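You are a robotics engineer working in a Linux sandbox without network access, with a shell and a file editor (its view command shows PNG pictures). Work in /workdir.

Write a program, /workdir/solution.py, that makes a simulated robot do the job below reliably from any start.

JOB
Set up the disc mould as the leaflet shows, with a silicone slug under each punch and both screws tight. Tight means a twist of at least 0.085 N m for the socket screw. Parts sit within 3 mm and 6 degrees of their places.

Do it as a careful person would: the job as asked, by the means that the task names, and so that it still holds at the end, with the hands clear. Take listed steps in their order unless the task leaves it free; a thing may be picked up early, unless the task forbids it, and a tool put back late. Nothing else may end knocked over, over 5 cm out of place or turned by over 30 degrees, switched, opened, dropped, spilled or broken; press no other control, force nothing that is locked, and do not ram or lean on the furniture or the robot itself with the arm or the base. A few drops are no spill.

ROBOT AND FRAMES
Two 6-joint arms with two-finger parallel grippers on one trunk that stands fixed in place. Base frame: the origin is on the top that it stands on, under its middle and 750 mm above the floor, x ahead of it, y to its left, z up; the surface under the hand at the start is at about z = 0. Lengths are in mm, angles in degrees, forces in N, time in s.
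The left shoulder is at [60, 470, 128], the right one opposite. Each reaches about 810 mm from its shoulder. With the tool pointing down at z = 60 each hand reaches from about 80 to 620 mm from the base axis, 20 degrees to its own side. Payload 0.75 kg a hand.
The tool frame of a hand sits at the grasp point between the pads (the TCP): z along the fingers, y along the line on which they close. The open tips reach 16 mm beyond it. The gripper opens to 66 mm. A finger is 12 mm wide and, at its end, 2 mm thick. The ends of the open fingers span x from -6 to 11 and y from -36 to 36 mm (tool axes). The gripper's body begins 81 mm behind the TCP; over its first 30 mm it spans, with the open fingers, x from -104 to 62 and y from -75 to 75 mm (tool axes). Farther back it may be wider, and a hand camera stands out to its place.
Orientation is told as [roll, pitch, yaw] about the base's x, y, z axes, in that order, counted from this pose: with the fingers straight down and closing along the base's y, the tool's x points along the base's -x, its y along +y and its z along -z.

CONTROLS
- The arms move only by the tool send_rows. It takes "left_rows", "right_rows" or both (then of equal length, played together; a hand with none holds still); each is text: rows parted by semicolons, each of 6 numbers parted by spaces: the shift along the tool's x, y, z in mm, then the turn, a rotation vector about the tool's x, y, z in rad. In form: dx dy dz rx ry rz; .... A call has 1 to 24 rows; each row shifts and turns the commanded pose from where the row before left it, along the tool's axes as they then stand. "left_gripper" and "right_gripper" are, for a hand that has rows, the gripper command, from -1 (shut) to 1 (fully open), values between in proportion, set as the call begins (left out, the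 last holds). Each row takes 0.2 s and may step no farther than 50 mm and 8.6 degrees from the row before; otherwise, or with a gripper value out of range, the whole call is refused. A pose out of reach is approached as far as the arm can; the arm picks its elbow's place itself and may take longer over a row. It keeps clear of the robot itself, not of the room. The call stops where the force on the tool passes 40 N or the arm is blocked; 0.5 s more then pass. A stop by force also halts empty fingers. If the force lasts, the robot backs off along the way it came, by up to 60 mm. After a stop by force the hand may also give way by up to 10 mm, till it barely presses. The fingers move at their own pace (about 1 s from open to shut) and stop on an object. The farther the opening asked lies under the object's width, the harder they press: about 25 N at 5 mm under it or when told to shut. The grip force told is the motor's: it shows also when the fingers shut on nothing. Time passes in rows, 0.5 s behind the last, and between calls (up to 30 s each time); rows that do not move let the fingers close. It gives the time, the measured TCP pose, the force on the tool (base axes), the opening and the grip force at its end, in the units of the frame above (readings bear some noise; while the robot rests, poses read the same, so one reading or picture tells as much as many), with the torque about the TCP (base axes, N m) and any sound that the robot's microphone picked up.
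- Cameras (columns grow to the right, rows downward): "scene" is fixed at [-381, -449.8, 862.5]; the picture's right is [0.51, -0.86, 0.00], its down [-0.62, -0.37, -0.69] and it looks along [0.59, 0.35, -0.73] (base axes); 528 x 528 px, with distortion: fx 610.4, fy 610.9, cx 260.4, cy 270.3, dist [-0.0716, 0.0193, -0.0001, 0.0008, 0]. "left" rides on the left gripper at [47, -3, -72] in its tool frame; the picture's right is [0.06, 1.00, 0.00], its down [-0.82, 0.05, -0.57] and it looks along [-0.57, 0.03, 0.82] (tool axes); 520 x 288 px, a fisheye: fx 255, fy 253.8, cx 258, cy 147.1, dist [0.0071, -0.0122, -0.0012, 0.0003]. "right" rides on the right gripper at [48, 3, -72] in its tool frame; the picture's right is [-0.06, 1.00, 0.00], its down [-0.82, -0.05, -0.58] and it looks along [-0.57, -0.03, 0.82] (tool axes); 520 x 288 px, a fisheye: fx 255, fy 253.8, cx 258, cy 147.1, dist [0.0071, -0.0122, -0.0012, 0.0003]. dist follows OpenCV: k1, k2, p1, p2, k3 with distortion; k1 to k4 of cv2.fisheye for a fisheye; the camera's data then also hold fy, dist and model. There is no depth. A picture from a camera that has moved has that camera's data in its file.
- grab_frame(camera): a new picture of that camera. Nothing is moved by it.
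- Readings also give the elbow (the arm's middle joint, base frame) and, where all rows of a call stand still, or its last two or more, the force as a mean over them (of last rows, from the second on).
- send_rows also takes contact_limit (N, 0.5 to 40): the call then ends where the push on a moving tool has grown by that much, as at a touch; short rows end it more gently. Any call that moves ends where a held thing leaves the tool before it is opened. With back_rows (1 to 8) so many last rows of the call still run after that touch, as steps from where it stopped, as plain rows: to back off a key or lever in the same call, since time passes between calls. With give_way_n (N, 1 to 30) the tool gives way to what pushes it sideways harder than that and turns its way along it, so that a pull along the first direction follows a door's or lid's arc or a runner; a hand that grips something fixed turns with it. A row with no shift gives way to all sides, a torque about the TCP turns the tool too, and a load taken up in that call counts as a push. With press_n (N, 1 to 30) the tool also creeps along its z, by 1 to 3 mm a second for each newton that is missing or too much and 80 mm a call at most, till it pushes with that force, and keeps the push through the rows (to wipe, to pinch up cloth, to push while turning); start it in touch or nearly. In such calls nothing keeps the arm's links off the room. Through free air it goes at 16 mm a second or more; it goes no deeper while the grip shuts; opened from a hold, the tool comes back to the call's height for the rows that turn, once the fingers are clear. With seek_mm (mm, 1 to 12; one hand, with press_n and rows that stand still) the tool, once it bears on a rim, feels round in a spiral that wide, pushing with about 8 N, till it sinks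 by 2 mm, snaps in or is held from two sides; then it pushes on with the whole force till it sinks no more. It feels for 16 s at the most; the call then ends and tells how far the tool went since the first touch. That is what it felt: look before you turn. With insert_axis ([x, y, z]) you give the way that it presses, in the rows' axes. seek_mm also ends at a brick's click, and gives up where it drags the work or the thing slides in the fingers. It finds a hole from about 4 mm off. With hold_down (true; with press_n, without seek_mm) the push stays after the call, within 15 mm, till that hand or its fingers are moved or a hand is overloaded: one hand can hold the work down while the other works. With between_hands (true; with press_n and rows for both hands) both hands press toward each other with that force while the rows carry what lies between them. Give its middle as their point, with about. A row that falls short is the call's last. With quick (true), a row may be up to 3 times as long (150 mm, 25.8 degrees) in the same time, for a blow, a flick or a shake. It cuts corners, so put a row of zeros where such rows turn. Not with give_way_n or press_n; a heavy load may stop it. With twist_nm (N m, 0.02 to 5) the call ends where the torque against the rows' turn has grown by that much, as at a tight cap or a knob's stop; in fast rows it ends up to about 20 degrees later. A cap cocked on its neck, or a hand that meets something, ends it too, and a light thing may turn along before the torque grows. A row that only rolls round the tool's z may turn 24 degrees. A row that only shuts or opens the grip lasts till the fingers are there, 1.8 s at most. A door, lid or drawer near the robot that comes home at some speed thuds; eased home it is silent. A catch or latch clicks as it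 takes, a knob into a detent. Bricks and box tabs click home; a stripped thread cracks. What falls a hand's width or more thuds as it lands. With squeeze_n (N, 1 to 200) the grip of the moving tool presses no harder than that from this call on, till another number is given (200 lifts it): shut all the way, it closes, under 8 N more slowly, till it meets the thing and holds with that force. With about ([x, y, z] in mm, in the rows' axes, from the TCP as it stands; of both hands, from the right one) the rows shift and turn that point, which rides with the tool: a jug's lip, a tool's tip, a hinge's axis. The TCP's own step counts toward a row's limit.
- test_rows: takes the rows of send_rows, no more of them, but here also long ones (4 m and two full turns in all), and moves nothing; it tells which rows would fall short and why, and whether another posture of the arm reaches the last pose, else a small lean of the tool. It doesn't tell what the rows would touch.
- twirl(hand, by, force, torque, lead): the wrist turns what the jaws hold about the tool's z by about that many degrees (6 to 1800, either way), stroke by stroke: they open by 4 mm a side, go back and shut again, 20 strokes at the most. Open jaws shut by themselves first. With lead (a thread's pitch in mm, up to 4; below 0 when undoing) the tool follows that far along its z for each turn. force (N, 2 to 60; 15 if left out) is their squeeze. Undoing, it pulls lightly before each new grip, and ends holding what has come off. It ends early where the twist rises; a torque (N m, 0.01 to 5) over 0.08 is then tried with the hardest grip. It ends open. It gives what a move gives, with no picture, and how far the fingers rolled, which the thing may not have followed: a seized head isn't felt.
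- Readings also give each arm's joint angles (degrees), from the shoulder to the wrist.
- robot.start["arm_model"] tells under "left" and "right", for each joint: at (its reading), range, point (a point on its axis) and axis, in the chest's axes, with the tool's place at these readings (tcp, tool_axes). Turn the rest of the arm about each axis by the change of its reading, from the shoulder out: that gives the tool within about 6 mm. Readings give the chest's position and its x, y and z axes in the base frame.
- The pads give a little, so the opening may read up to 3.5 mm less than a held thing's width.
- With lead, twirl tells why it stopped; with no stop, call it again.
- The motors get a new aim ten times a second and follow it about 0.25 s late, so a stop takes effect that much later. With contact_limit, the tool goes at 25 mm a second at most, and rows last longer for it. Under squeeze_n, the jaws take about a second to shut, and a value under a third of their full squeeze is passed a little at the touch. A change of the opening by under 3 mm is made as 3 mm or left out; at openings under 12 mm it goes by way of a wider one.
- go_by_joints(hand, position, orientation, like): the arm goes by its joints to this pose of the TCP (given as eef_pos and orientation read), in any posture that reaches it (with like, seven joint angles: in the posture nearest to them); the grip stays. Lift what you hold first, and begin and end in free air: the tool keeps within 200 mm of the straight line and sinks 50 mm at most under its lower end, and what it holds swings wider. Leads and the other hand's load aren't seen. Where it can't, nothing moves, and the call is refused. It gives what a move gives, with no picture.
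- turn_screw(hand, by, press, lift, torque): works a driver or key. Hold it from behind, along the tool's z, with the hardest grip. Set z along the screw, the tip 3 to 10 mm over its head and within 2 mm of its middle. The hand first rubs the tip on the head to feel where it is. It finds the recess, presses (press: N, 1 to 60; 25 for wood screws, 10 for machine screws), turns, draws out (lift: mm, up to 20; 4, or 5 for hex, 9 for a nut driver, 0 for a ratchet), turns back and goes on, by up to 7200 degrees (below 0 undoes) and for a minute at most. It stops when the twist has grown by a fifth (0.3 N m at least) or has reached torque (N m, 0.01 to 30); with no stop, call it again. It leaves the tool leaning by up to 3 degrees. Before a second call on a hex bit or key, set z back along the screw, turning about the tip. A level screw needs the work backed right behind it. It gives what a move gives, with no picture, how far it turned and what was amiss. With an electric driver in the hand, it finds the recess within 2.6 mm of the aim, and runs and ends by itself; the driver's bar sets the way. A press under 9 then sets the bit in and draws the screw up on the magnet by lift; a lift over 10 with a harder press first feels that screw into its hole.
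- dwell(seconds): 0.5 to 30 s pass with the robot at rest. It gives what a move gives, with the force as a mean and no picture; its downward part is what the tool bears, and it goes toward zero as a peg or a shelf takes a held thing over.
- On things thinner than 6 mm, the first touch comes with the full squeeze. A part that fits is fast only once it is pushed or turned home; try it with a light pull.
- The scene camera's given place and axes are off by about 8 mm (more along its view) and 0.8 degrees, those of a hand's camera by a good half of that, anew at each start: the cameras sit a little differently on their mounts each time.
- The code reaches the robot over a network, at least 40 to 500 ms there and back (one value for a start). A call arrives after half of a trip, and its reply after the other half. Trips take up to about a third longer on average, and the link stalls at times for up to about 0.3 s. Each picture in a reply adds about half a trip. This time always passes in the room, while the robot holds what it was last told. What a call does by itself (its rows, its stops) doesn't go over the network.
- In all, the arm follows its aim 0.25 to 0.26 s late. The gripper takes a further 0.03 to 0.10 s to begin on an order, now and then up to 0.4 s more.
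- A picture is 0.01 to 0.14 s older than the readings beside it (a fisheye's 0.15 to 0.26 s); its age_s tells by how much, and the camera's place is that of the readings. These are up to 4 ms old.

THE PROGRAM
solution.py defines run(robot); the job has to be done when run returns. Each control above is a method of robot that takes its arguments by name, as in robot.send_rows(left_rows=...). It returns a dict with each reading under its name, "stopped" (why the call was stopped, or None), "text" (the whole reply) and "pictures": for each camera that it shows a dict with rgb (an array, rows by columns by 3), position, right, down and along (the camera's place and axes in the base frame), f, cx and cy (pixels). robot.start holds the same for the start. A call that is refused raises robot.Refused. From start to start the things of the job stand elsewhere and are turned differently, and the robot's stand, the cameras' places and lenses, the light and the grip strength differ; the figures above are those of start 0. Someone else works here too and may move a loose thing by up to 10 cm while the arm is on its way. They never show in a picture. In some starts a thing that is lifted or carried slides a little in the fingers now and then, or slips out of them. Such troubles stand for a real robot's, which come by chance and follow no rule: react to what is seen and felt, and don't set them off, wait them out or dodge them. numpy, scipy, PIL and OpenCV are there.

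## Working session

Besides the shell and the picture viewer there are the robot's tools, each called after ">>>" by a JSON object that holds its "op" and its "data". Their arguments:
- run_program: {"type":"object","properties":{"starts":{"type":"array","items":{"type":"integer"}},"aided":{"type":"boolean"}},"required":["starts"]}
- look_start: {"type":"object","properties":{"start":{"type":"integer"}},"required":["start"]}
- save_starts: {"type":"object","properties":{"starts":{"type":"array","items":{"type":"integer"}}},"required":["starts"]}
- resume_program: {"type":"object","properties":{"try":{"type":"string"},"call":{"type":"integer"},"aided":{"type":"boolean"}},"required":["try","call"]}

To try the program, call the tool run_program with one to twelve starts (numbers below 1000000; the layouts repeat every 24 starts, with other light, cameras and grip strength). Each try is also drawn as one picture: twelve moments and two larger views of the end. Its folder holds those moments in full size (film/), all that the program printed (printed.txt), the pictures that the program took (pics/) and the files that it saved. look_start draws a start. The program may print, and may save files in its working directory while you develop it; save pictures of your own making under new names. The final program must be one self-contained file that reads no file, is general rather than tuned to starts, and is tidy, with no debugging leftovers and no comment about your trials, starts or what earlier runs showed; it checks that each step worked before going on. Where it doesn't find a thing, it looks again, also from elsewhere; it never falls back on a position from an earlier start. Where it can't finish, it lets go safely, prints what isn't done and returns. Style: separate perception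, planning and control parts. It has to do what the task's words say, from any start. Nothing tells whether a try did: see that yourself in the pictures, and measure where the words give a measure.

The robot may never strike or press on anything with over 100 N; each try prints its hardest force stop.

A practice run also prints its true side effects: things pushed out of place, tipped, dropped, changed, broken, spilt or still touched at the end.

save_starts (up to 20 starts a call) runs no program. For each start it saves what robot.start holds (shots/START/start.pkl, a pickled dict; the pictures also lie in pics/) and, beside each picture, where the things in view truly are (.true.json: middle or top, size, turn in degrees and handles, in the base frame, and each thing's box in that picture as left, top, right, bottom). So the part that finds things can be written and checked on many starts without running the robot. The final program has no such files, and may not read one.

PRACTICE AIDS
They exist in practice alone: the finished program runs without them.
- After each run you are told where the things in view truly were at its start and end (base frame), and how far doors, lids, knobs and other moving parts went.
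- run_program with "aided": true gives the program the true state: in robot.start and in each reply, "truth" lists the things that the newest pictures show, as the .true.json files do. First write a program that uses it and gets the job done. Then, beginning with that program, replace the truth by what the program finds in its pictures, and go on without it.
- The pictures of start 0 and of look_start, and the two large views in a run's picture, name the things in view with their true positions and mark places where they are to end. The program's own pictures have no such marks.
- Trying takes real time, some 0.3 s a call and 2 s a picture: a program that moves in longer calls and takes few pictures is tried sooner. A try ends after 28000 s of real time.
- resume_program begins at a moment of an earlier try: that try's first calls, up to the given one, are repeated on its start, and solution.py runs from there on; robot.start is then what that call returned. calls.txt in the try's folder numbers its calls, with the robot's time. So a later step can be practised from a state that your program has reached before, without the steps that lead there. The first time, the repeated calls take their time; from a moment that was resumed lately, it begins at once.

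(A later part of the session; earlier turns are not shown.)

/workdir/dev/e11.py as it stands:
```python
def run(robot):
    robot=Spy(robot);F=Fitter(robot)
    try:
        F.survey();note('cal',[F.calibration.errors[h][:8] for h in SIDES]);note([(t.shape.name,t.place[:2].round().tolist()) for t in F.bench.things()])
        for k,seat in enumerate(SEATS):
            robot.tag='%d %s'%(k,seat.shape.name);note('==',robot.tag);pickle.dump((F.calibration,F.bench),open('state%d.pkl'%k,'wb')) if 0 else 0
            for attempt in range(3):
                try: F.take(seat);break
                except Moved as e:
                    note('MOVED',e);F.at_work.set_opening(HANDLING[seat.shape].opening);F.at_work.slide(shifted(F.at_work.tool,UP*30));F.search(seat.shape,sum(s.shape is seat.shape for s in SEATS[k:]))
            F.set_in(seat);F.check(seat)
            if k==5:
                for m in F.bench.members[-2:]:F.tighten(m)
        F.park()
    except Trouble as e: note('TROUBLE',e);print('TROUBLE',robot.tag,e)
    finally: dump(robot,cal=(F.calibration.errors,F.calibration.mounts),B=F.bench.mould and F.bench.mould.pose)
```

```bash
cd /workdir && cat build.sh && wc -l src/*.py dev/devlib.py dev/e11.py && cat src/00_head.py src/10_shapes.py
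```

```text
#!/bin/bash
# usage: build.sh [dev script]  -> solution.py
cd /workdir
if [ -n "$1" ]; then cat src/[0-8]*.py dev/devlib.py "$1" > solution.py; else cat src/*.py > solution.py; fi
python -m py_compile solution.py && wc -l solution.py
   80 src/00_head.py
  242 src/10_shapes.py
  150 src/20_picture.py
  113 src/22_calib.py
  132 src/24_find.py
  190 src/26_bench.py
   81 src/30_kin.py
  241 src/32_plan.py
  146 src/50_hand.py
   86 src/52_insert.py
  275 src/60_fitter.py
   14 src/70_job.py
   29 dev/devlib.py
   16 dev/e11.py
 1795 total
"""Sets up the disc mould: inserts, retainer plate, screws, slugs, punches, pillars, press plate, thermometer.

Parts of the file:
  shapes      what the parts and the robot measure
  perception  shapes fitted to the pictures of the hand cameras, and the arms calibrated from them
  planning    kinematics, clearances, choice of grasps and paths
  control     moves, grips and insertions
  job         the leaflet's steps, each one checked

Lengths are in mm. Poses are 4 x 4 matrices; a_b is the pose of frame b in frame a.
"""
import itertools
from dataclasses import dataclass, field

import cv2
import numpy as np
from numpy.linalg import inv, norm
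from scipy.spatial.transform import Rotation

UP = np.array([0.0, 0.0, 1.0])
TOOL_DOWN = np.diag([-1.0, 1.0, -1.0])


class Trouble(Exception):
    """A step did not work."""


def pose(position=(0, 0, 0), rotation=None):
    matrix = np.eye(4)
    matrix[:3, 3] = position
    if rotation is not None:
        matrix[:3, :3] = rotation
    return matrix


def turn(rotvec):
    return cv2.Rodrigues(np.array(rotvec, float))[0]


def rotvec_of(rotation):
    return Rotation.from_matrix(rotation).as_rotvec()


def flat_pose(x, y, yaw=0.0, z=0.0):
    """An upright pose; yaw in degrees."""
    return pose((x, y, z), turn(UP * np.radians(yaw)))


def yaw_of(matrix):
    return np.degrees(np.arctan2(matrix[1, 0], matrix[0, 0]))


def tilt_of(matrix):
    return np.degrees(np.arccos(np.clip(matrix[2, 2], -1, 1)))


def wrap(degrees, period=360.0):
    return (degrees + period / 2) % period - period / 2


def step_pose(step):
    """The pose of a shift and a rotation vector."""
    return pose(step[:3], turn(step[3:6]))


def step_of(matrix):
    return np.r_[matrix[:3, 3], rotvec_of(matrix[:3, :3])]


def pose_gap(a, b):
    """Shift and turn, in their parent's axes, that take pose b to pose a."""
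    return np.r_[a[:3, 3] - b[:3, 3], rotvec_of(a[:3, :3] @ b[:3, :3].T)]


def shifted(matrix, shift):
    return pose(shift) @ matrix


def carry(matrix, points):
    return np.asarray(points, float) @ matrix[:3, :3].T + matrix[:3, 3]


# ======================================================================================================
# Shapes
# ======================================================================================================

def ring(x, y, z, radius, count):
    """Points and tangents of a level circle."""
    angle = (np.arange(count) + 0.5) * 2 * np.pi / count
    cos, sin, one = np.cos(angle), np.sin(angle), np.ones(count)
    return np.c_[x + radius * cos, y + radius * sin, z * one], np.c_[-sin, cos, 0 * one]


def line(start, end, count):
    """Points and tangents of a straight edge."""
    start, span = np.array(start, float), np.subtract(end, start, dtype=float)
    share = (np.arange(count) + 0.5) / count
    return start + share[:, None] * span, np.tile(span / norm(span), (count, 1))


def join(curves):
    return np.vstack([c[0] for c in curves]), np.vstack([c[1] for c in curves])


def sight_span(start, end, low, high):
    """The shares of sight lines, from start to end, between which one coordinate lies within low..high."""
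    run = np.where(np.abs(end - start) < 1e-9, 1e-9, end - start)
    a, b = (low - start) / run, (high - start) / run
    return np.minimum(a, b), np.maximum(a, b)


@dataclass(frozen=True)
class Round:
    """A turned part, standing on z = 0: cylinders (radius, from z, to z), and the radius of a bore in its top."""
    name: str
    colour: str
    steps: tuple
    bore: float = 0.0

    @property
    def height(self):
        return self.steps[-1][2]

    @property
    def radius(self):
        return max(step[0] for step in self.steps)

    def top_edges(self):
        radii = [r for r in (self.steps[-1][0], self.bore) if r]
        return join([ring(0, 0, self.height, r, 24) for r in radii])

    def edges(self, eye):
        """The edges that an eye at this place of the part's frame can see."""
        curves = [ring(0, 0, self.height, self.bore, 36)] if self.bore else []
        bearing, distance = np.arctan2(eye[1], eye[0]), norm(eye[:2])
        for radius, low, high in self.steps:
            count = int(np.clip(4 * radius, 20, 48))
            curves += [ring(0, 0, low, radius, count), ring(0, 0, high, radius, count)]
            if distance > 1.3 * radius:
                for angle in bearing + np.arccos(radius / distance) * np.array([-1, 1]):
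                    x, y = radius * np.cos(angle), radius * np.sin(angle)
                    curves.append(line((x, y, low), (x, y, high), int(np.clip((high - low) / 2.5, 2, 30))))
        points, tangents = join(curves)
        seen = ~self.hides(points, eye, -0.05)
        return points[seen], tangents[seen]

    def hides(self, points, eye, swell):
        hidden = np.zeros(len(points), bool)
        run = (eye - points)[:, :2]
        nearest = -(points[:, :2] * run).sum(1) / ((run ** 2).sum(1) + 1e-9)
        for radius, low, high in self.steps:
            first, last = sight_span(points[:, 2], eye[2], low - swell, high + swell)
            first, last = np.maximum(first, 0), np.minimum(last, 1)
            share = np.clip(nearest, first, np.maximum(first, last))
            hidden |= (first < last) & (norm(points[:, :2] + share[:, None] * run, axis=1) < radius + swell)
        return hidden

    def face(self):
        """Points of the top face."""
        outer = self.steps[-1][0]
        radii = [(outer + self.bore) / 2] if self.bore else [0.3 * outer, 0.65 * outer]
        return join([ring(0, 0, self.height, r, 16) for r in radii])[0]

    def surround(self, margin):
        """Points of the ground around it."""
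        return ring(0, 0, 0, self.radius + margin, 24)[0]

    def skin(self):
        """Points all over it."""
        return np.vstack([ring(0, 0, z, r, 8)[0] for r, low, high in self.steps
                          for z in np.linspace(low, high, int((high - low) / 15) + 2)])

    def distance(self, points):
        out = norm(points[:, :2], axis=1)
        return np.min([np.hypot(np.maximum(out - r, 0), np.maximum(np.maximum(low - points[:, 2], points[:, 2] - high), 0))
                       for r, low, high in self.steps], axis=0)


@dataclass(frozen=True)
class Block:
    """A flat part, lying on z = 0 about its middle, with holes (x, y, radius) in its top."""
    name: str
    colour: str
    length: float
    width: float
    height: float
    holes: tuple = ()

    def corners(self, z, margin=0.0):
        x, y = self.length / 2 + margin, self.width / 2 + margin
        return np.array([(x, y, z), (-x, y, z), (-x, -y, z), (x, -y, z)])

    def rim(self, z, spacing, margin=0.0):
        corners = self.corners(z, margin)
        return [line(a, b, int(norm(b - a) / spacing) + 1) for a, b in zip(corners, np.roll(corners, -1, 0))]

    def top_edges(self):
        return join(self.rim(self.height, 8) + [ring(x, y, self.height, r, 16) for x, y, r in self.holes if r > 5])

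    def edges(self, eye):
        return join(self.rim(self.height, 3.5)
                    + [ring(x, y, self.height, r, int(np.clip(3.5 * r, 12, 40))) for x, y, r in self.holes])

    def hides(self, points, eye, swell):
        half = np.array([self.length, self.width, self.height]) / 2
        middle = UP * half
        first, last = sight_span(points, eye, middle - half - swell, middle + half + swell)
        return np.maximum(first.max(1), 0) < np.minimum(last.min(1), 1)

    def face(self):
        x, y = np.meshgrid(np.linspace(-0.46, 0.46, 13) * self.length, np.linspace(-0.38, 0.38, 4) * self.width)
        points = np.c_[x.ravel(), y.ravel(), np.full(x.size, self.height)]
        for x, y, radius in self.holes:
            points = points[norm(points[:, :2] - (x, y), axis=1) > radius + 2]
        return points

    def surround(self, margin):
        return join(self.rim(0, 15, margin))[0]

    def skin(self):
        return join(self.rim(0, 20) + self.rim(self.height, 20) + [(self.corners(0), self.corners(0))])[0]

    def distance(self, points):
        half = np.array([self.length, self.width, self.height]) / 2
        return norm(np.maximum(np.abs(points - UP * half) - half, 0), axis=1)


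@dataclass(frozen=True)
class Stack:
    """Things that are put together and seen as one."""
    members: tuple

    def edges(self, eye):
        curves = []
        for member in self.members:
            points, tangents = member.shape.edges(carry(inv(member.pose), eye))
            points, tangents = carry(member.pose, points), tangents @ member.pose[:3, :3].T
            seen = ~hidden_by([other for other in self.members if other is not member], points, eye)
            curves.append((points[seen], tangents[seen]))
        return join(curves)


def hidden_by(things, points, eye):
    hidden = np.zeros(len(points), bool)
    for thing in things:
        own = inv(thing.pose)
        hidden |= thing.shape.hides(carry(own, points), carry(own, eye), 0.7)
    return hidden


def holes(places, radius, shift=0.0):
    return tuple((x + shift, y, radius) for x, y in places)


# Places in the bolster's frame; its x runs toward the thermometer's end.
POCKETS = ((-48.0, 0.0), (-12.0, 0.0), (24.0, 0.0))
SCREW_HOLES = ((-80.0, -13.0), (56.0, 13.0))
PILLAR_HOLES = ((-80.0, 13.0), (56.0, -13.0))
THERMOMETER_HOLE = (88.0, 0.0)
PLATE_MIDDLE = (-12.0, 0.0)

BOLSTER = Block("bolster", "steel", 200.0, 66.0, 28.0, holes(POCKETS, 15.2) + holes(PILLAR_HOLES, 6.1)
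                + holes(SCREW_HOLES, 2.6) + holes([THERMOMETER_HOLE], 3.0))
RETAINER = Block("retainer plate", "red", 160.0, 50.0, 12.0, holes(POCKETS, 12.9, 12) + holes(PILLAR_HOLES, 6.6, 12)
                 + holes(SCREW_HOLES, 3.4, 12))
PRESS_PLATE = Block("press plate", "blue", 160.0, 50.0, 12.0, holes(PILLAR_HOLES, 6.8, 12))
RACK = Block("rack", "beige", 240.0, 40.0, 26.0)
INSERT = Round("insert", "steel", ((14.9, 0.0, 17.0), (12.45, 17.0, 39.6)), bore=9.0)
SLUG = Round("slug", "white", ((8.5, 0.0, 10.0),))
PUNCH = Round("punch", "brass", ((8.4, 0.0, 16.3), (12.25, 16.3, 26.7)))
SCREW = Round("screw", "black", ((2.5, 0.0, 19.5), (4.75, 19.5, 26.0)))
PILLAR = Round("pillar", "steel", ((6.0, 0.0, 79.0),))
THERMOMETER = Round("thermometer", "white", ((2.9, 0.0, 34.7), (15.0, 34.7, 46.5)))
KEY_STAND = Block("key's stand", "beige", 60.0, 45.0, 18.0)
KEY_ROOM = Block("hex key", "black", 130.0, 50.0, 23.0)
RACK_SLOTS = ((SCREW, -99.5, 13.0), (SCREW, -57.5, 13.0), (PILLAR, -10.0, 4.0), (PILLAR, 40.0, 4.0),
              (THERMOMETER, 98.0, 4.0))
LEAFLET_WIDTH, LEAFLET_HEIGHT, LEAFLET_LEAN = 400.0, 300.0, 22.0

# The point of the tool, between the fingertips, at which parts are gripped.
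PINCH = np.array([3.0, 0.0, 15.5])


class Fingers:
    """The fingers in the tool's frame. Their y is counted outward from the half opening."""

    TIP_NEAR = np.array([8.47, 0.22, 16.7])
    TIP_FAR = np.array([-1.52, -0.09, 15.76])
    ROOT_FAR = np.array([-21.83, 5.59, -40.0])
    BACK_NEAR = np.array([17.15, 22.87, -30.0])

    def __init__(self, opening):
        self.opening = opening

    def both(self, points):
        return [np.multiply(points, (1, side, 1)) + (0, side * self.opening / 2, 0) for side in (-1, 1)]

    def edges(self, eye):
        curves = []
        for near, far, root, back in self.both([self.TIP_NEAR, self.TIP_FAR, self.ROOT_FAR, self.BACK_NEAR]):
            curves += [line(0.85 * near + 0.15 * far, 0.15 * near + 0.85 * far, 8), line(far, root, 30),
                       line(near, 0.4 * near + 0.6 * back, 24)]
        return join(curves)

    def outlines(self):
        """For each finger, its outline from the back over the tip to the root."""
        near, far, root, back = self.TIP_NEAR, self.TIP_FAR, self.ROOT_FAR, self.BACK_NEAR
        return self.both([back, (back + near) / 2, near, far, (far + root) / 2, root, 1.3 * root - 0.3 * far])


@dataclass(eq=False)
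class Thing:
    """A shape at a pose."""
    shape: object
    pose: np.ndarray

    @property
    def place(self):
        return self.pose[:3, 3]

    def seen_from(self, frame):
        return Thing(self.shape, inv(frame) @ self.pose)
```

```bash
cd /workdir && cat src/20_picture.py src/22_calib.py
```

```text
# ======================================================================================================
# Perception: pictures, and shapes fitted to their edges
# ======================================================================================================

class Picture:
    """A picture of a hand camera, with the arm's joints and the fingers' opening at that moment."""

    def __init__(self, data, side, joints, opening):
        self.side, self.joints, self.opening = side, joints, opening
        self.focal = np.array([data["f"], data["fy"]])
        self.centre = np.array([data["cx"], data["cy"]])
        self.distortion = np.asarray(data["dist"], float)
        self.rgb = cv2.GaussianBlur(np.asarray(data["rgb"], np.float32), (0, 0), 0.7)
        rows, columns = self.rgb.shape[:2]
        self.clear = np.zeros((rows, columns), np.uint8)
        cv2.circle(self.clear, (columns // 2, rows // 2), columns // 2 - 4, 1, -1)
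        self.clear[:3] = self.clear[-3:] = 0

    def bend(self, angle):
        k, square = self.distortion, angle ** 2
        return 1 + square * (k[0] + square * (k[1] + square * (k[2] + square * k[3])))

    def project(self, points):
        out = np.hypot(points[..., 0], points[..., 1]) + 1e-9
        angle = np.minimum(np.arctan2(out, points[..., 2]), 1.6)
        return self.centre + self.focal * points[..., :2] * (angle * self.bend(angle) / out)[..., None]

    def rays(self, pixels):
        flat = (pixels - self.centre) / self.focal
        bent = norm(flat, axis=-1, keepdims=True) + 1e-9
        angle = bent
        for _ in range(5):
            angle = bent / self.bend(angle)
        return np.concatenate([flat / bent * np.sin(angle), np.cos(angle)], axis=-1)

    def mask_fingers(self, tool_camera):
        covered = np.zeros_like(self.clear)
        rows, columns = covered.shape
        for outline, edge in zip(Fingers(self.opening).outlines(), (-40, columns + 40)):
            pixels = self.project(carry(inv(tool_camera), outline))
            knuckle = pixels[0, 1] - 14
            pixels = np.r_[pixels, [(edge, rows + 100), (edge, knuckle), (pixels[0, 0], knuckle)]]
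            cv2.fillPoly(covered, [np.round(pixels).astype(np.int32)], 1)
        self.clear[cv2.dilate(covered, np.ones((5, 5))) > 0] = 0

    def shows(self, pixels):
        column, row = np.round(pixels[..., 0]).astype(int), np.round(pixels[..., 1]).astype(int)
        rows, columns = self.clear.shape
        return self.clear[np.clip(row, 0, rows - 1), np.clip(column, 0, columns - 1)] > 0

    def sample(self, pixels, image=None):
        """Values at pixels, which come as rows of points."""
        pixels = np.asarray(pixels, np.float32)
        return cv2.remap(self.rgb if image is None else image, pixels[..., 0], pixels[..., 1], cv2.INTER_CUBIC,
                         borderMode=cv2.BORDER_REPLICATE)

    def edges_across(self, pixels, normals, reach, keep=3):
        """Offsets along the normals, and strengths (0 to 1), of the strongest edges near each pixel."""
        offsets = np.arange(-np.ceil(reach) - 1, np.ceil(reach) + 1.01, 0.5)
        tangents = normals[:, ::-1] * (1, -1)
        profile = np.mean([self.sample((pixels + side * tangents)[:, None] + offsets[:, None] * normals[:, None])
                           for side in (-1, 0, 1)], axis=0)
        slope = norm(profile[:, 2:] - profile[:, :-2], axis=2)
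        before, here, after = slope[:, :-2], slope[:, 1:-1], slope[:, 2:]
        peaks = np.where((here > before) & (here >= after), here, 0)
        within = np.clip(0.5 * (before - after) / np.minimum(before - 2 * here + after, -1e-6), -0.5, 0.5)
        best = np.argsort(-peaks, axis=1)[:, :keep]
        strength = np.take_along_axis(peaks, best, 1) ** 2
        return offsets[2:-2][best] + 0.5 * np.take_along_axis(within, best, 1), strength / (strength + 7.0 ** 2)


@dataclass
class Fit:
    """A part's pose in the camera's frame. The information is that of a small step in the part's own frame."""
    pose: np.ndarray
    score: float = 0.0
    seen: float = 0.0
    information: np.ndarray = field(default_factory=lambda: np.zeros((6, 6)))


def spread(shift, degrees):
    """The covariance of a small step, from standard deviations."""
    return np.diag(np.r_[np.broadcast_to(shift, 3), np.radians(np.broadcast_to(degrees, 3))] ** 2)


def adjoint(a_b):
    """Maps a small step in frame b to the same motion as a step in frame a."""
    rotation = a_b[:3, :3]
    return np.block([[rotation, np.cross(a_b[:3, 3], rotation.T).T], [np.zeros((3, 3)), rotation]])


def spread_in(a_b, covariance):
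    """A covariance given in frame b, seen in frame a."""
    return adjoint(a_b) @ covariance @ adjoint(a_b).T


def visible_edges(picture, shape, camera_part, blockers):
    """The shape's edge points that the picture shows, their pixels and normals, and their share of all its edges."""
    part_camera = inv(camera_part)
    points, tangents = shape.edges(part_camera[:3, 3])
    in_camera = carry(camera_part, points)
    pixels = picture.project(in_camera)
    seen = picture.shows(pixels) & ~hidden_by(blockers, in_camera, np.zeros(3))
    along = picture.project(carry(camera_part, points[seen] + 0.1 * tangents[seen])) - pixels[seen]
    normals = along[:, ::-1] * (1, -1) / (norm(along, axis=1, keepdims=True) + 1e-12)
    return points[seen], pixels[seen], normals, seen.mean()


COARSE = (7.0, 5.0, 3.5, 2.2, 1.4, 1.0, 0.8)
FINE = (3.0, 2.0, 1.3, 0.9, 0.8)


def fit_shape(picture, shape, guess, covariance, widths=FINE, blockers=(), start=None):
    """Moves a shape from its guessed pose until its edges lie on the picture's, searching ever more narrowly.

    The covariance tells how far the guess may be off. Blockers are things in the camera's frame that hide edges.
    """
    current, prior = guess if start is None else start, inv(covariance)
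    nudges = np.array([0.01] * 3 + [1e-4] * 3)
    for width in widths:
        points, pixels, normals, seen = visible_edges(picture, shape, current, blockers)
        if len(points) < 10:
            return Fit(current)
        offsets, strength = picture.edges_across(pixels, normals, max(3.0, 2 * width))

        def slide(at):
            return ((picture.project(carry(at, points)) - pixels) * normals).sum(1)

        slopes = np.stack([slide(current @ step_pose(step)) for step in np.diag(nudges)], 1) / nudges
        for _ in range(3):
            misses = offsets - slide(current)[:, None]
            weights = strength * np.exp(-0.5 * (misses / width) ** 2)
            weights /= (weights.sum(1, keepdims=True) + 0.15) * (1.5 * width) ** 2
            information = slopes.T @ (slopes * weights.sum(1)[:, None])
            pull = slopes.T @ (weights * misses).sum(1) - prior @ step_of(inv(guess) @ current)
            current = current @ step_pose(np.linalg.solve(information + prior, pull))
    return Fit(current, (strength * np.exp(-0.5 * misses ** 2)).max(1).mean(), seen, information)


def fit_around(picture, shape, guess, covariance, offsets, widths=FINE, blockers=()):
    """The best fit among those that start from these offsets of the guess, given in the part's frame."""
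    fits = [fit_shape(picture, shape, guess, covariance, widths, blockers, guess @ offset) for offset in offsets]
    return max(fits, key=lambda fit: fit.score * min(fit.seen, 0.5))


def star(radius, count=6):
    """No shift, and shifts of this length in all level directions."""
    return [pose()] + [pose(shift) for shift in ring(0, 0, 0, radius, count)[0]]


# ======================================================================================================
# Perception: where the hands truly are
# ======================================================================================================

MOUNT_SPREAD = ((2.6, 2.6, 5.5), 0.45)
READING_SPREAD = spread(0.35, 0.12)


def fit_mount(pictures, tool_camera):
    """The camera's true pose on the gripper and its covariance, from the fingers in its pictures."""
    covariance = spread(*MOUNT_SPREAD)
    guess = inv(tool_camera)
    fits = [fit_around(picture, Fingers(picture.opening), guess, covariance, star(3.5), COARSE) for picture in pictures]
    best = max(fits, key=lambda fit: fit.score)
    if best.score < 0.5:
        raise Trouble("the hand camera does not show the fingers")
    fits = [fit_shape(picture, Fingers(picture.opening), guess, covariance, start=best.pose) for picture in pictures]
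    fits = [fit for fit in fits if fit.score > 0.85 * best.score]
    step = np.mean([step_of(inv(best.pose) @ fit.pose) for fit in fits], axis=0)
    return inv(best.pose @ step_pose(step)), inv(inv(covariance) + 2 * best.information)


@dataclass
class Sighting:
    """A flat part on the bench, as one picture shows it."""
    side: str
    joints: np.ndarray
    fit: Fit
    landmark: Thing


class Calibration:
    """Turns joint readings into true poses. It learns the arms' errors from flat parts seen from several places.

    Per arm it estimates six joint offsets, the sag of shoulder and elbow, and a small step of the camera's mount.
    """

    SIZE = 14

    def __init__(self, arms):
        self.arms = arms
        self.errors = {side: np.zeros(self.SIZE) for side in arms}
        self.mounts, self.priors = {}, {}
        self.sightings = []

    def set_mount(self, side, tool_camera, covariance):
        self.mounts[side] = tool_camera
        prior = np.diag(np.r_[1.2, 0.8, 0.8, 3.0, 1.5, 2.0, 0.5, 0.5, np.ones(6)] ** 2)
        prior[8:, 8:] = covariance
        self.priors[side] = inv(prior)

    def mount(self, side):
        return step_pose(self.errors[side][8:]) @ self.mounts[side]

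    def error_map(self, side, joints):
        """The joints' errors per unit of the first eight estimated values."""
        _, points, _ = self.arms[side].chain(joints)
        levers = [norm((points[4] - points[k])[:2]) / 300 - typical for k, typical in ((1, 1.3), (2, 0.9))]
        return np.c_[np.eye(6), np.eye(6)[:, 1:3] * levers]

    def offset(self, side, joints):
        return self.error_map(side, joints) @ self.errors[side][:8]

    def tool(self, side, joints):
        """The true pose of the tool at these joint readings."""
        return self.arms[side].tool(joints + self.offset(side, joints))

    def camera(self, picture):
        return self.tool(picture.side, picture.joints) @ self.mount(picture.side)

    def joints(self, side, tool):
        """The joint readings at which the tool truly has this pose."""
        true = self.arms[side].joints(tool)
        return true - self.offset(side, true - self.offset(side, true))

    def add(self, picture, fit, landmark):
        self.sightings.append(Sighting(picture.side, picture.joints, fit, landmark))
        for _ in range(2):
            self.improve()

    def improve(self):
        """One Gauss-Newton step on the arms' errors and the landmarks' places."""
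        landmarks = list({id(s.landmark): s.landmark for s in self.sightings}.values())
        first = {side: k * self.SIZE for k, side in enumerate(self.arms)}
        base = self.SIZE * len(self.arms)
        size = base + 3 * len(landmarks)
        normal, pull = 1e-6 * np.eye(size), np.zeros(size)
        for side, prior in self.priors.items():
            own = slice(first[side], first[side] + self.SIZE)
            normal[own, own] += prior
            pull[own] -= prior @ self.errors[side]
        for sighting in self.sightings:
            side, error_map = sighting.side, self.error_map(sighting.side, sighting.joints)
            true = sighting.joints + error_map @ self.errors[side][:8]
            tool_part = self.mount(side) @ sighting.fit.pose
            seen = self.arms[side].tool(true) @ tool_part
            miss = step_of(inv(sighting.landmark.pose) @ seen)
            slopes = np.zeros((6, size))
            by_joints = np.kron(np.eye(2), seen[:3, :3].T) @ self.arms[side].jacobian(true, seen[:3, 3])
            slopes[:, first[side]:first[side] + self.SIZE] = np.c_[by_joints @ error_map, adjoint(inv(tool_part))]
            at = base + 3 * landmarks.index(sighting.landmark)
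            slopes[(0, 1, 5), (at, at + 1, at + 2)] = -1
            weight = inv(inv(sighting.fit.information + inv(spread(50, 20))) + spread_in(inv(tool_part), READING_SPREAD))
            weight /= 1 + miss @ weight @ miss / 60 * (len(self.sightings) > 6)
            normal += slopes.T @ weight @ slopes
            pull -= slopes.T @ weight @ miss
        step = np.linalg.solve(normal, pull)
        for side in self.arms:
            self.errors[side] += step[first[side]:first[side] + self.SIZE]
        for landmark, (x, y, yaw) in zip(landmarks, step[base:].reshape(-1, 3)):
            landmark.pose = landmark.pose @ flat_pose(x, y, np.degrees(yaw))
```

```bash
cd /workdir && cat src/24_find.py src/26_bench.py
```

```text
# ======================================================================================================
# Perception: finding things anywhere in a picture
# ======================================================================================================

BENCH_LOW, BENCH_HIGH = np.array([-130.0, -560.0]), np.array([520.0, 560.0])


def tints(rgb):
    """Red against green, blue against green (both logarithmic), and green."""
    logs = np.log(np.maximum(rgb, 0) + 8)
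    return logs[..., 0] - logs[..., 1], logs[..., 2] - logs[..., 1], rgb[..., 1]


def has_colour(rgb, colour):
    red, blue, green = tints(rgb)
    neutral = (np.abs(red) < 0.13) & (np.abs(blue) < 0.16)
    return {"mat": (red < -0.09) & (blue < 0.1),
            "steel": neutral & (green > 45),
            "white": neutral & (green > 115),
            "red": red > 0.3,
            "blue": (red < -0.25) & (blue > 0.08),
            "brass": (red > -0.06) & ((blue < -0.25) | (green > 235)),
            "beige": (red > -0.06) & (red < 0.3) & (blue < 0.0) & (green > 70),
            "black": (np.abs(red) < 0.25) & (np.abs(blue) < 0.3)}[colour]


class Overhead:
    """A picture redrawn as a map of one level over the bench. Rows run along x and columns along y."""

    def __init__(self, picture, camera, level, cell):
        reach = 1.7 * (camera[2, 3] - level)
        low, high = np.maximum(camera[:2, 3] - reach, BENCH_LOW), np.minimum(camera[:2, 3] + reach, BENCH_HIGH)
        x, y = np.meshgrid(*[np.arange(a, max(b, a + 20), cell) for a, b in zip(low, high)], indexing="ij")
        self.cell, self.points = cell, np.dstack([x, y, np.full(x.shape, level)])
        pixels = picture.project(carry(inv(camera), self.points))
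        self.rgb = picture.sample(pixels)
        self.valid = picture.shows(pixels) & (norm(self.points[..., :2] - camera[:2, 3], axis=2) < reach)

    def edge_field(self, blur):
        """Edges as vectors of doubled angle and of length up to one, so that light and dark may be either way."""
        along_x, along_y = (cv2.Sobel(self.rgb, -1, *order, scale=0.125) for order in ((0, 1), (1, 0)))
        xx, xy, yy = ((a * b).sum(2) for a, b in ((along_x, along_x), (along_x, along_y), (along_y, along_y)))
        weight = cv2.erode(self.valid.astype(np.float32), np.ones((3, 3))) / (xx + yy + 6.0 ** 2)
        return [cv2.GaussianBlur(part * weight, (0, 0), blur) for part in (xx - yy, 2 * xy)]

    def matches(self, shape, count, blur=0.7):
        """The upright poses at which the edges of the shape's top match best."""
        field_parts, valid = self.edge_field(blur), self.valid.astype(np.float32)
        points, tangents = shape.top_edges()
        half = int(norm(points[:, :2], axis=1).max() / self.cell) + 2
        best, best_yaw = np.zeros(valid.shape, np.float32), np.zeros(valid.shape)
        for yaw in np.arange(0.0, 360.0 if shape is BOLSTER else 180.0, 4.0) if isinstance(shape, Block) else [0.0]:
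            cells = np.round(carry(flat_pose(0, 0, yaw), points)[:, :2] / self.cell).astype(int) + half
            doubled = 2 * (np.arctan2(tangents[:, 1], tangents[:, 0]) + np.radians(yaw + 90))
            sums = []
            for image, weights in zip([*field_parts, valid], (np.cos(doubled), np.sin(doubled), 1.0)):
                kernel = np.zeros((2 * half + 1, 2 * half + 1), np.float32)
                np.add.at(kernel, tuple(cells.T), weights)
                sums.append(cv2.filter2D(image, -1, kernel / len(points), borderType=cv2.BORDER_CONSTANT))
            score = (sums[0] + sums[1]) / np.maximum(sums[2], 0.7)
            best, best_yaw = np.maximum(best, score), np.where(score > best, yaw, best_yaw)
        peaks = np.argwhere((best > 0.22) & (best == cv2.dilate(best, np.ones((7, 7)))))
        peaks = sorted(map(tuple, peaks), key=lambda peak: -best[peak])[:count]
        return [flat_pose(*self.points[peak][:2], best_yaw[peak], self.points[peak][2] - shape.height) for peak in peaks]


def colour_share(picture, points, colour, blockers=()):
    """The share of these points, given in the camera's frame, that show a colour; None if too few are in sight."""
    pixels = picture.project(points)
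    seen = picture.shows(pixels) & ~hidden_by(blockers, points, np.zeros(3))
    return has_colour(picture.sample(pixels[seen][None]), colour).mean() if seen.sum() > 5 else None


def looks_like(picture, shape, camera_part, blockers):
    """Whether the top has the shape's colour, with the mat around it."""
    own = colour_share(picture, carry(camera_part, shape.face()), shape.colour, blockers)
    around = colour_share(picture, carry(camera_part, shape.surround(9)), "mat", [*blockers, Thing(shape, camera_part)])
    return own is not None and own > 0.55 and (around is None or around > 0.45)


def find_loose(picture, camera, shape, others, rough=False):
    """Fits of all things of one shape that stand on the mat, the best first. Rough is for an uncalibrated arm."""
    flat = isinstance(shape, Block)
    cell = 2.5 if flat else float(np.clip((camera[2, 3] - shape.height) / 220, 0.7, 1.3))
    blockers, found = [other.seen_from(camera) for other in others], []
    for guess in Overhead(picture, camera, shape.height, cell).matches(shape, 5 if flat else 14):
        taken = others + [Thing(shape, camera @ fit.pose) for fit in found]
        if any(thing.shape.distance(carry(inv(thing.pose), guess[None, :3, 3] + 5 * UP))[0] < 7 for thing in taken):
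            continue
        guess = inv(camera) @ guess
        if not looks_like(picture, shape, guess, blockers):
            continue
        covariance = spread_in(inv(guess), spread(9, 3)) if rough else spread((3, 3, 1.5), (0.4, 0.4, 3))
        starts = [pose(), flat_pose(0, 0, 180)] if shape is BOLSTER else [pose()]
        fit = max((fit_around(picture, shape, guess @ start, covariance, star(4, 4) if rough else [pose()],
                              COARSE if flat else FINE, blockers) for start in starts), key=lambda fit: fit.score)
        if fit.score > (0.72 if flat else 0.58) and fit.seen > 0.5 and looks_like(picture, shape, fit.pose, blockers):
            found.append(fit)
    return sorted(found, key=lambda fit: -fit.score)


def paper_rim(picture, camera, others):
    """Points of the bench at which, going ahead, the mat gives way to paper."""
    view = Overhead(picture, camera, 0.0, 3.0)
    paper, mat = (has_colour(view.rgb, colour) & view.valid for colour in ("white", "mat"))
    paper |= has_colour(view.rgb, "beige") & (view.rgb[..., 1] > 170) & view.valid
    rim = np.roll(paper, -1, 0) & paper & ~np.roll(paper, 1, 0) & (np.roll(mat, 2, 0) | np.roll(mat, 4, 0))
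    points = view.points[rim & (view.points[..., 0] > 180)]
    for thing in others:
        own = inv(thing.pose)
        points = points[~thing.shape.hides(carry(own, points), carry(own, camera[:3, 3]), 9.0)]
    return points


def fit_leaflet(rim):
    """The leaflet on its stand, which leans back from the longest straight part of the rim; None if there is none."""
    best = (25, None, None)
    for yaw in np.arange(-50.0, 50.0, 1.5):
        points = carry(flat_pose(0, 0, -yaw), rim)
        counts = np.convolve(np.bincount(np.clip(points[:, 0] / 3, 0, 400).astype(int), minlength=4), np.ones(4), "same")
        if counts.max() > best[0]:
            best = (counts.max(), yaw, points[np.abs(points[:, 0] - 3 * counts.argmax()) < 8])
    _, yaw, points = best
    if yaw is None:
        return None
    first, last = np.percentile(points[:, 1], (1, 99))
    width = max(last - first, 2 * LEAFLET_WIDTH - (last - first)) + 30
    foot = flat_pose(0, 0, yaw) @ pose((np.median(points[:, 0]), (first + last) / 2, 0))
    return Thing(Block("leaflet", "white", 80.0, width, LEAFLET_HEIGHT),
                 foot @ pose(rotation=turn((0, np.radians(LEAFLET_LEAN), 0))) @ pose((40, 0, 0)))


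# ======================================================================================================
# Perception: what lies where
# ======================================================================================================

LOADED_RACK = Stack((Thing(RACK, pose()), *(Thing(shape, pose((x, 0, z))) for shape, x, z in RACK_SLOTS)))
HELD_SPREAD = spread((1.0, 0.5, 0.8), (1.5, 4, 3))
SLID_SPREAD = spread((4.0, 0.5, 5.0), (2, 14, 4))
SLIDES = [step_pose((x, 0, z, 0, np.radians(pivot), 0)) for x in (-4, 0, 4) for z in (-5, 0, 5) for pivot in (-14, 0, 14)]


def upright(matrix, level=None):
    return flat_pose(*matrix[:2, 3], yaw_of(matrix), matrix[2, 3] if level is None else level)


def within(picture, camera, thing):
    """The share of a thing's top that lies in the picture, and not too far off."""
    points = carry(inv(camera) @ thing.pose, thing.shape.face())
    return np.mean(picture.shows(picture.project(points)) & (norm(points, axis=1) < 420))


class Bench:
    """The things on the bench, as the pictures have shown them."""

    def __init__(self, calibration):
        self.calibration = calibration
        self.mould = self.rack = self.leaflet = self.key = None
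        self.members = [Thing(BOLSTER, pose())]
        self.racked = list(LOADED_RACK.members)
        self.loose = []

    def things(self, without=None):
        """Everything that is known, in the base frame."""
        groups = [(self.mould, self.members), (self.rack, self.racked)]
        joined = [Thing(m.shape, holder.pose @ m.pose) for holder, members in groups if holder
                  for m in members if m is not without]
        return joined + [thing for thing in (*self.loose, self.leaflet) if thing and thing is not without]

    def blockers(self, camera, without=None):
        return [thing.seen_from(camera) for thing in (*self.things(without), *MAST)]

    def pose_of(self, part):
        return self.rack.pose @ part.pose if part in self.racked else part.pose

    def spares(self, shape):
        return [part for part in self.loose + (self.racked if self.rack else []) if part.shape is shape]

    def forget(self, part):
        (self.racked if part in self.racked else self.loose).remove(part)

    def fits_of(self, thing, pictures, shape=None):
        """For each picture that should show a thing, its fit there."""
        pairs = []
        for picture in pictures:
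            camera = self.calibration.camera(picture)
            if within(picture, camera, thing) > 0.4:
                blockers = self.blockers(camera, thing) if shape is None else []
                fit = fit_around(picture, shape or thing.shape, inv(camera) @ thing.pose, spread((4, 4, 2), (0.6, 0.6, 2)),
                                 star(4, 3), COARSE[1:], blockers)
                if not looks_like(picture, thing.shape, fit.pose, blockers):
                    fit.score = min(fit.score, 0.3)
                pairs += [(picture, fit)] * bool(fit.seen > 0.3)
        return pairs

    def candidates(self, shape, pictures):
        """Things of one shape that are not known yet, those that most pictures agree on first."""
        found = []
        for picture in pictures:
            camera = self.calibration.camera(picture)
            for fit in find_loose(picture, camera, shape, [*self.things(), *MAST]):
                found += [Thing(shape, upright(camera @ fit.pose @ flat_pose(0, 0, half), 0.0))
                          for half in ((0, 180) if shape is RACK else (0,))]
        distinct = [a for k, a in enumerate(found) if not any(norm(pose_gap(a.pose, b.pose) * (1, 1, 1, 9, 9, 9)) < 5 for b in found[:k])]
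        whole = Stack(tuple(self.racked)) if shape is RACK else None
        support = {thing: sum(fit.seen ** 2 * (fit.score - 0.5) for _, fit in self.fits_of(thing, pictures, whole))
                   for thing in distinct}
        ranked = []
        for thing in sorted(distinct, key=lambda thing: -support[thing]):
            if support[thing] > 0.04 and all(norm(thing.place - other.place) > 18 for other in ranked):
                ranked.append(thing)
        note('cands', shape.name, [(t.place[:2].round().tolist(), round(float(support[t]), 2)) for t in ranked])  #DEV
        return ranked

    def learn_from(self, thing, pictures, shape=None):
        """Calibrates the arms on a flat thing."""
        for picture, fit in self.fits_of(thing, pictures, shape):
            if fit.score > (0.6 if shape else 0.75) and fit.seen > 0.45:
                self.calibration.add(picture, fit, thing)

    def find_mould(self, pictures):
        """Finds the bolster with arms that are not calibrated yet, and takes a first calibration from it."""
        sightings = [(picture, fit) for picture in pictures
                     for fit in find_loose(picture, self.calibration.camera(picture), BOLSTER, list(MAST), rough=True)]
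        sightings.sort(key=lambda pair: -pair[1].seen * (pair[1].score - 0.65))
        chosen = {}
        for picture, fit in sightings:
            seen = upright(self.calibration.camera(picture) @ fit.pose, 0.0)
            note('bolster', picture.side, '%.2f %.2f' % (fit.score, fit.seen), seen[:2, 3], round(yaw_of(seen)))  #DEV
            self.mould = self.mould or Thing(BOLSTER, seen)
            if abs(wrap(yaw_of(seen) - yaw_of(self.mould.pose))) < 15 and norm(seen[:3, 3] - self.mould.place) < 70:
                chosen.setdefault(picture.side, (picture, fit))
        if len(chosen) < len(self.calibration.arms):
            self.mould = None
            return False
        for picture, fit in chosen.values():
            self.calibration.add(picture, fit, self.mould)
        return True

    def find_leaflet(self, pictures):
        self.leaflet = None
        self.leaflet = fit_leaflet(np.vstack([paper_rim(p, self.calibration.camera(p), self.things()) for p in pictures]))

    def find_rack(self, pictures):
        self.rack = None
        self.rack = next(iter(self.candidates(RACK, pictures)), None)

    def find_key(self, pictures):
        for stand in self.candidates(KEY_STAND, pictures)[:1]:
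            self.key = Thing(KEY_ROOM, stand.pose)

    def find_parts(self, shape, count, pictures):
        """Drops the loose things of a shape that the pictures show to be gone, and makes up their number."""
        for thing in [thing for thing in self.loose if thing.shape is shape]:
            fits = self.fits_of(thing, pictures)
            if fits and max(fit.score for _, fit in fits) < 0.5:
                self.loose.remove(thing)
        missing = count - len(self.spares(shape))
        if missing > 0:
            self.loose += self.candidates(shape, pictures)[:missing]

    def see_group(self, picture, holder, members, blockers=(), reach=0.0):
        """The pose at which a picture shows the mould or the rack; None if it is not within reach of its place."""
        camera = self.calibration.camera(picture)
        guess = inv(camera) @ holder.pose
        covariance = spread((1 + reach / 2, 1 + reach / 2, 1), (0.3, 0.3, 0.3 + reach / 4))
        fit = fit_around(picture, Stack(tuple(members)), guess, covariance, star(reach) if reach else [pose()],
                         COARSE if reach else FINE, blockers)
        note('  group %s %.2f %.2f' % (holder.shape.name, fit.score, fit.seen), step_of(inv(guess) @ fit.pose) * DEG)  #DEV
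        return camera @ fit.pose if fit.score > 0.55 and fit.seen > 0.12 else None

    def see_mould(self, picture, blockers=()):
        """The mould's pose as a picture shows it. Its known place follows if it has been pushed."""
        seen = self.see_group(picture, self.mould, self.members, blockers)
        if seen is None:
            seen = self.see_group(picture, self.mould, self.members, blockers, reach=7.0)
        if seen is not None and norm(pose_gap(seen, self.mould.pose) * (1, 1, 0, 0, 0, 80)) > 2.5:
            self.mould.pose = upright(seen, 0.0)
        return seen

    def see_member(self, picture, mould, member, blockers=(), rise=0.2):
        """The fit, in the mould's frame, of a part that is in it. It may stand higher by about rise."""
        camera_mould = inv(self.calibration.camera(picture)) @ mould
        others = [*blockers, *(Thing(m.shape, camera_mould @ m.pose) for m in self.members if m is not member)]
        fit = fit_around(picture, member.shape, camera_mould @ member.pose, spread((0.5, 0.5, rise), (rise / 4, rise / 4, 0.5)),
                         [pose(UP * z) for z in np.arange(0, 3 * rise, 3)], FINE[1:], others)
        fit.pose = inv(camera_mould) @ fit.pose
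        return fit

    def see_spare(self, picture, part, reach):
        """Where a picture shows a part that is still to be set in; None if it is not within reach of its place."""
        camera = self.calibration.camera(picture)
        if part in self.racked and reach > 3:
            seen = self.see_group(picture, self.rack, self.racked, reach=reach)
            if seen is not None:
                self.rack.pose, reach = upright(seen), 2.0
        blockers = self.blockers(camera, part)
        fit = fit_around(picture, part.shape, inv(camera) @ self.pose_of(part), spread((reach, reach, 1), (0.3, 0.3, 3)),
                         star(reach), COARSE if reach > 3 else FINE, blockers)
        note('  spare %s %.2f %.2f' % (part.shape.name, fit.score, fit.seen), (camera @ fit.pose)[:3, 3] - self.pose_of(part)[:3, 3])  #DEV
        share = colour_share(picture, carry(fit.pose, part.shape.face()), part.shape.colour, blockers)
        if fit.score < (0.4 if part in self.racked else 0.5) or share is None or share < 0.4:
            return None
        seen = upright(camera @ fit.pose)
        if part in self.loose:
            part.pose = seen
        return seen

    def see_held(self, picture, held):
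        """Updates a held part's pose in the tool's frame. Returns the fit's score."""
        mount = self.calibration.mount(picture.side)
        guess, pinch = inv(mount) @ held.pose, inv(held.pose) @ pose(PINCH)
        fit = fit_around(picture, held.shape, guess, spread_in(pinch, HELD_SPREAD), star(1.5, 4))
        slid = fit_around(picture, held.shape, guess, spread_in(pinch, SLID_SPREAD),
                          [pinch @ slide @ inv(pinch) for slide in SLIDES])
        note('  held %.2f %.2f' % (fit.score, fit.seen), step_of(inv(pinch) @ inv(guess) @ fit.pose @ pinch) * DEG, 'slid %.2f' % slid.score, step_of(inv(pinch) @ inv(guess) @ slid.pose @ pinch) * DEG, picture.opening)  #DEV
        if slid.score > fit.score + 0.1:
            fit = slid
        held.pose = mount @ fit.pose
        return fit.score
```

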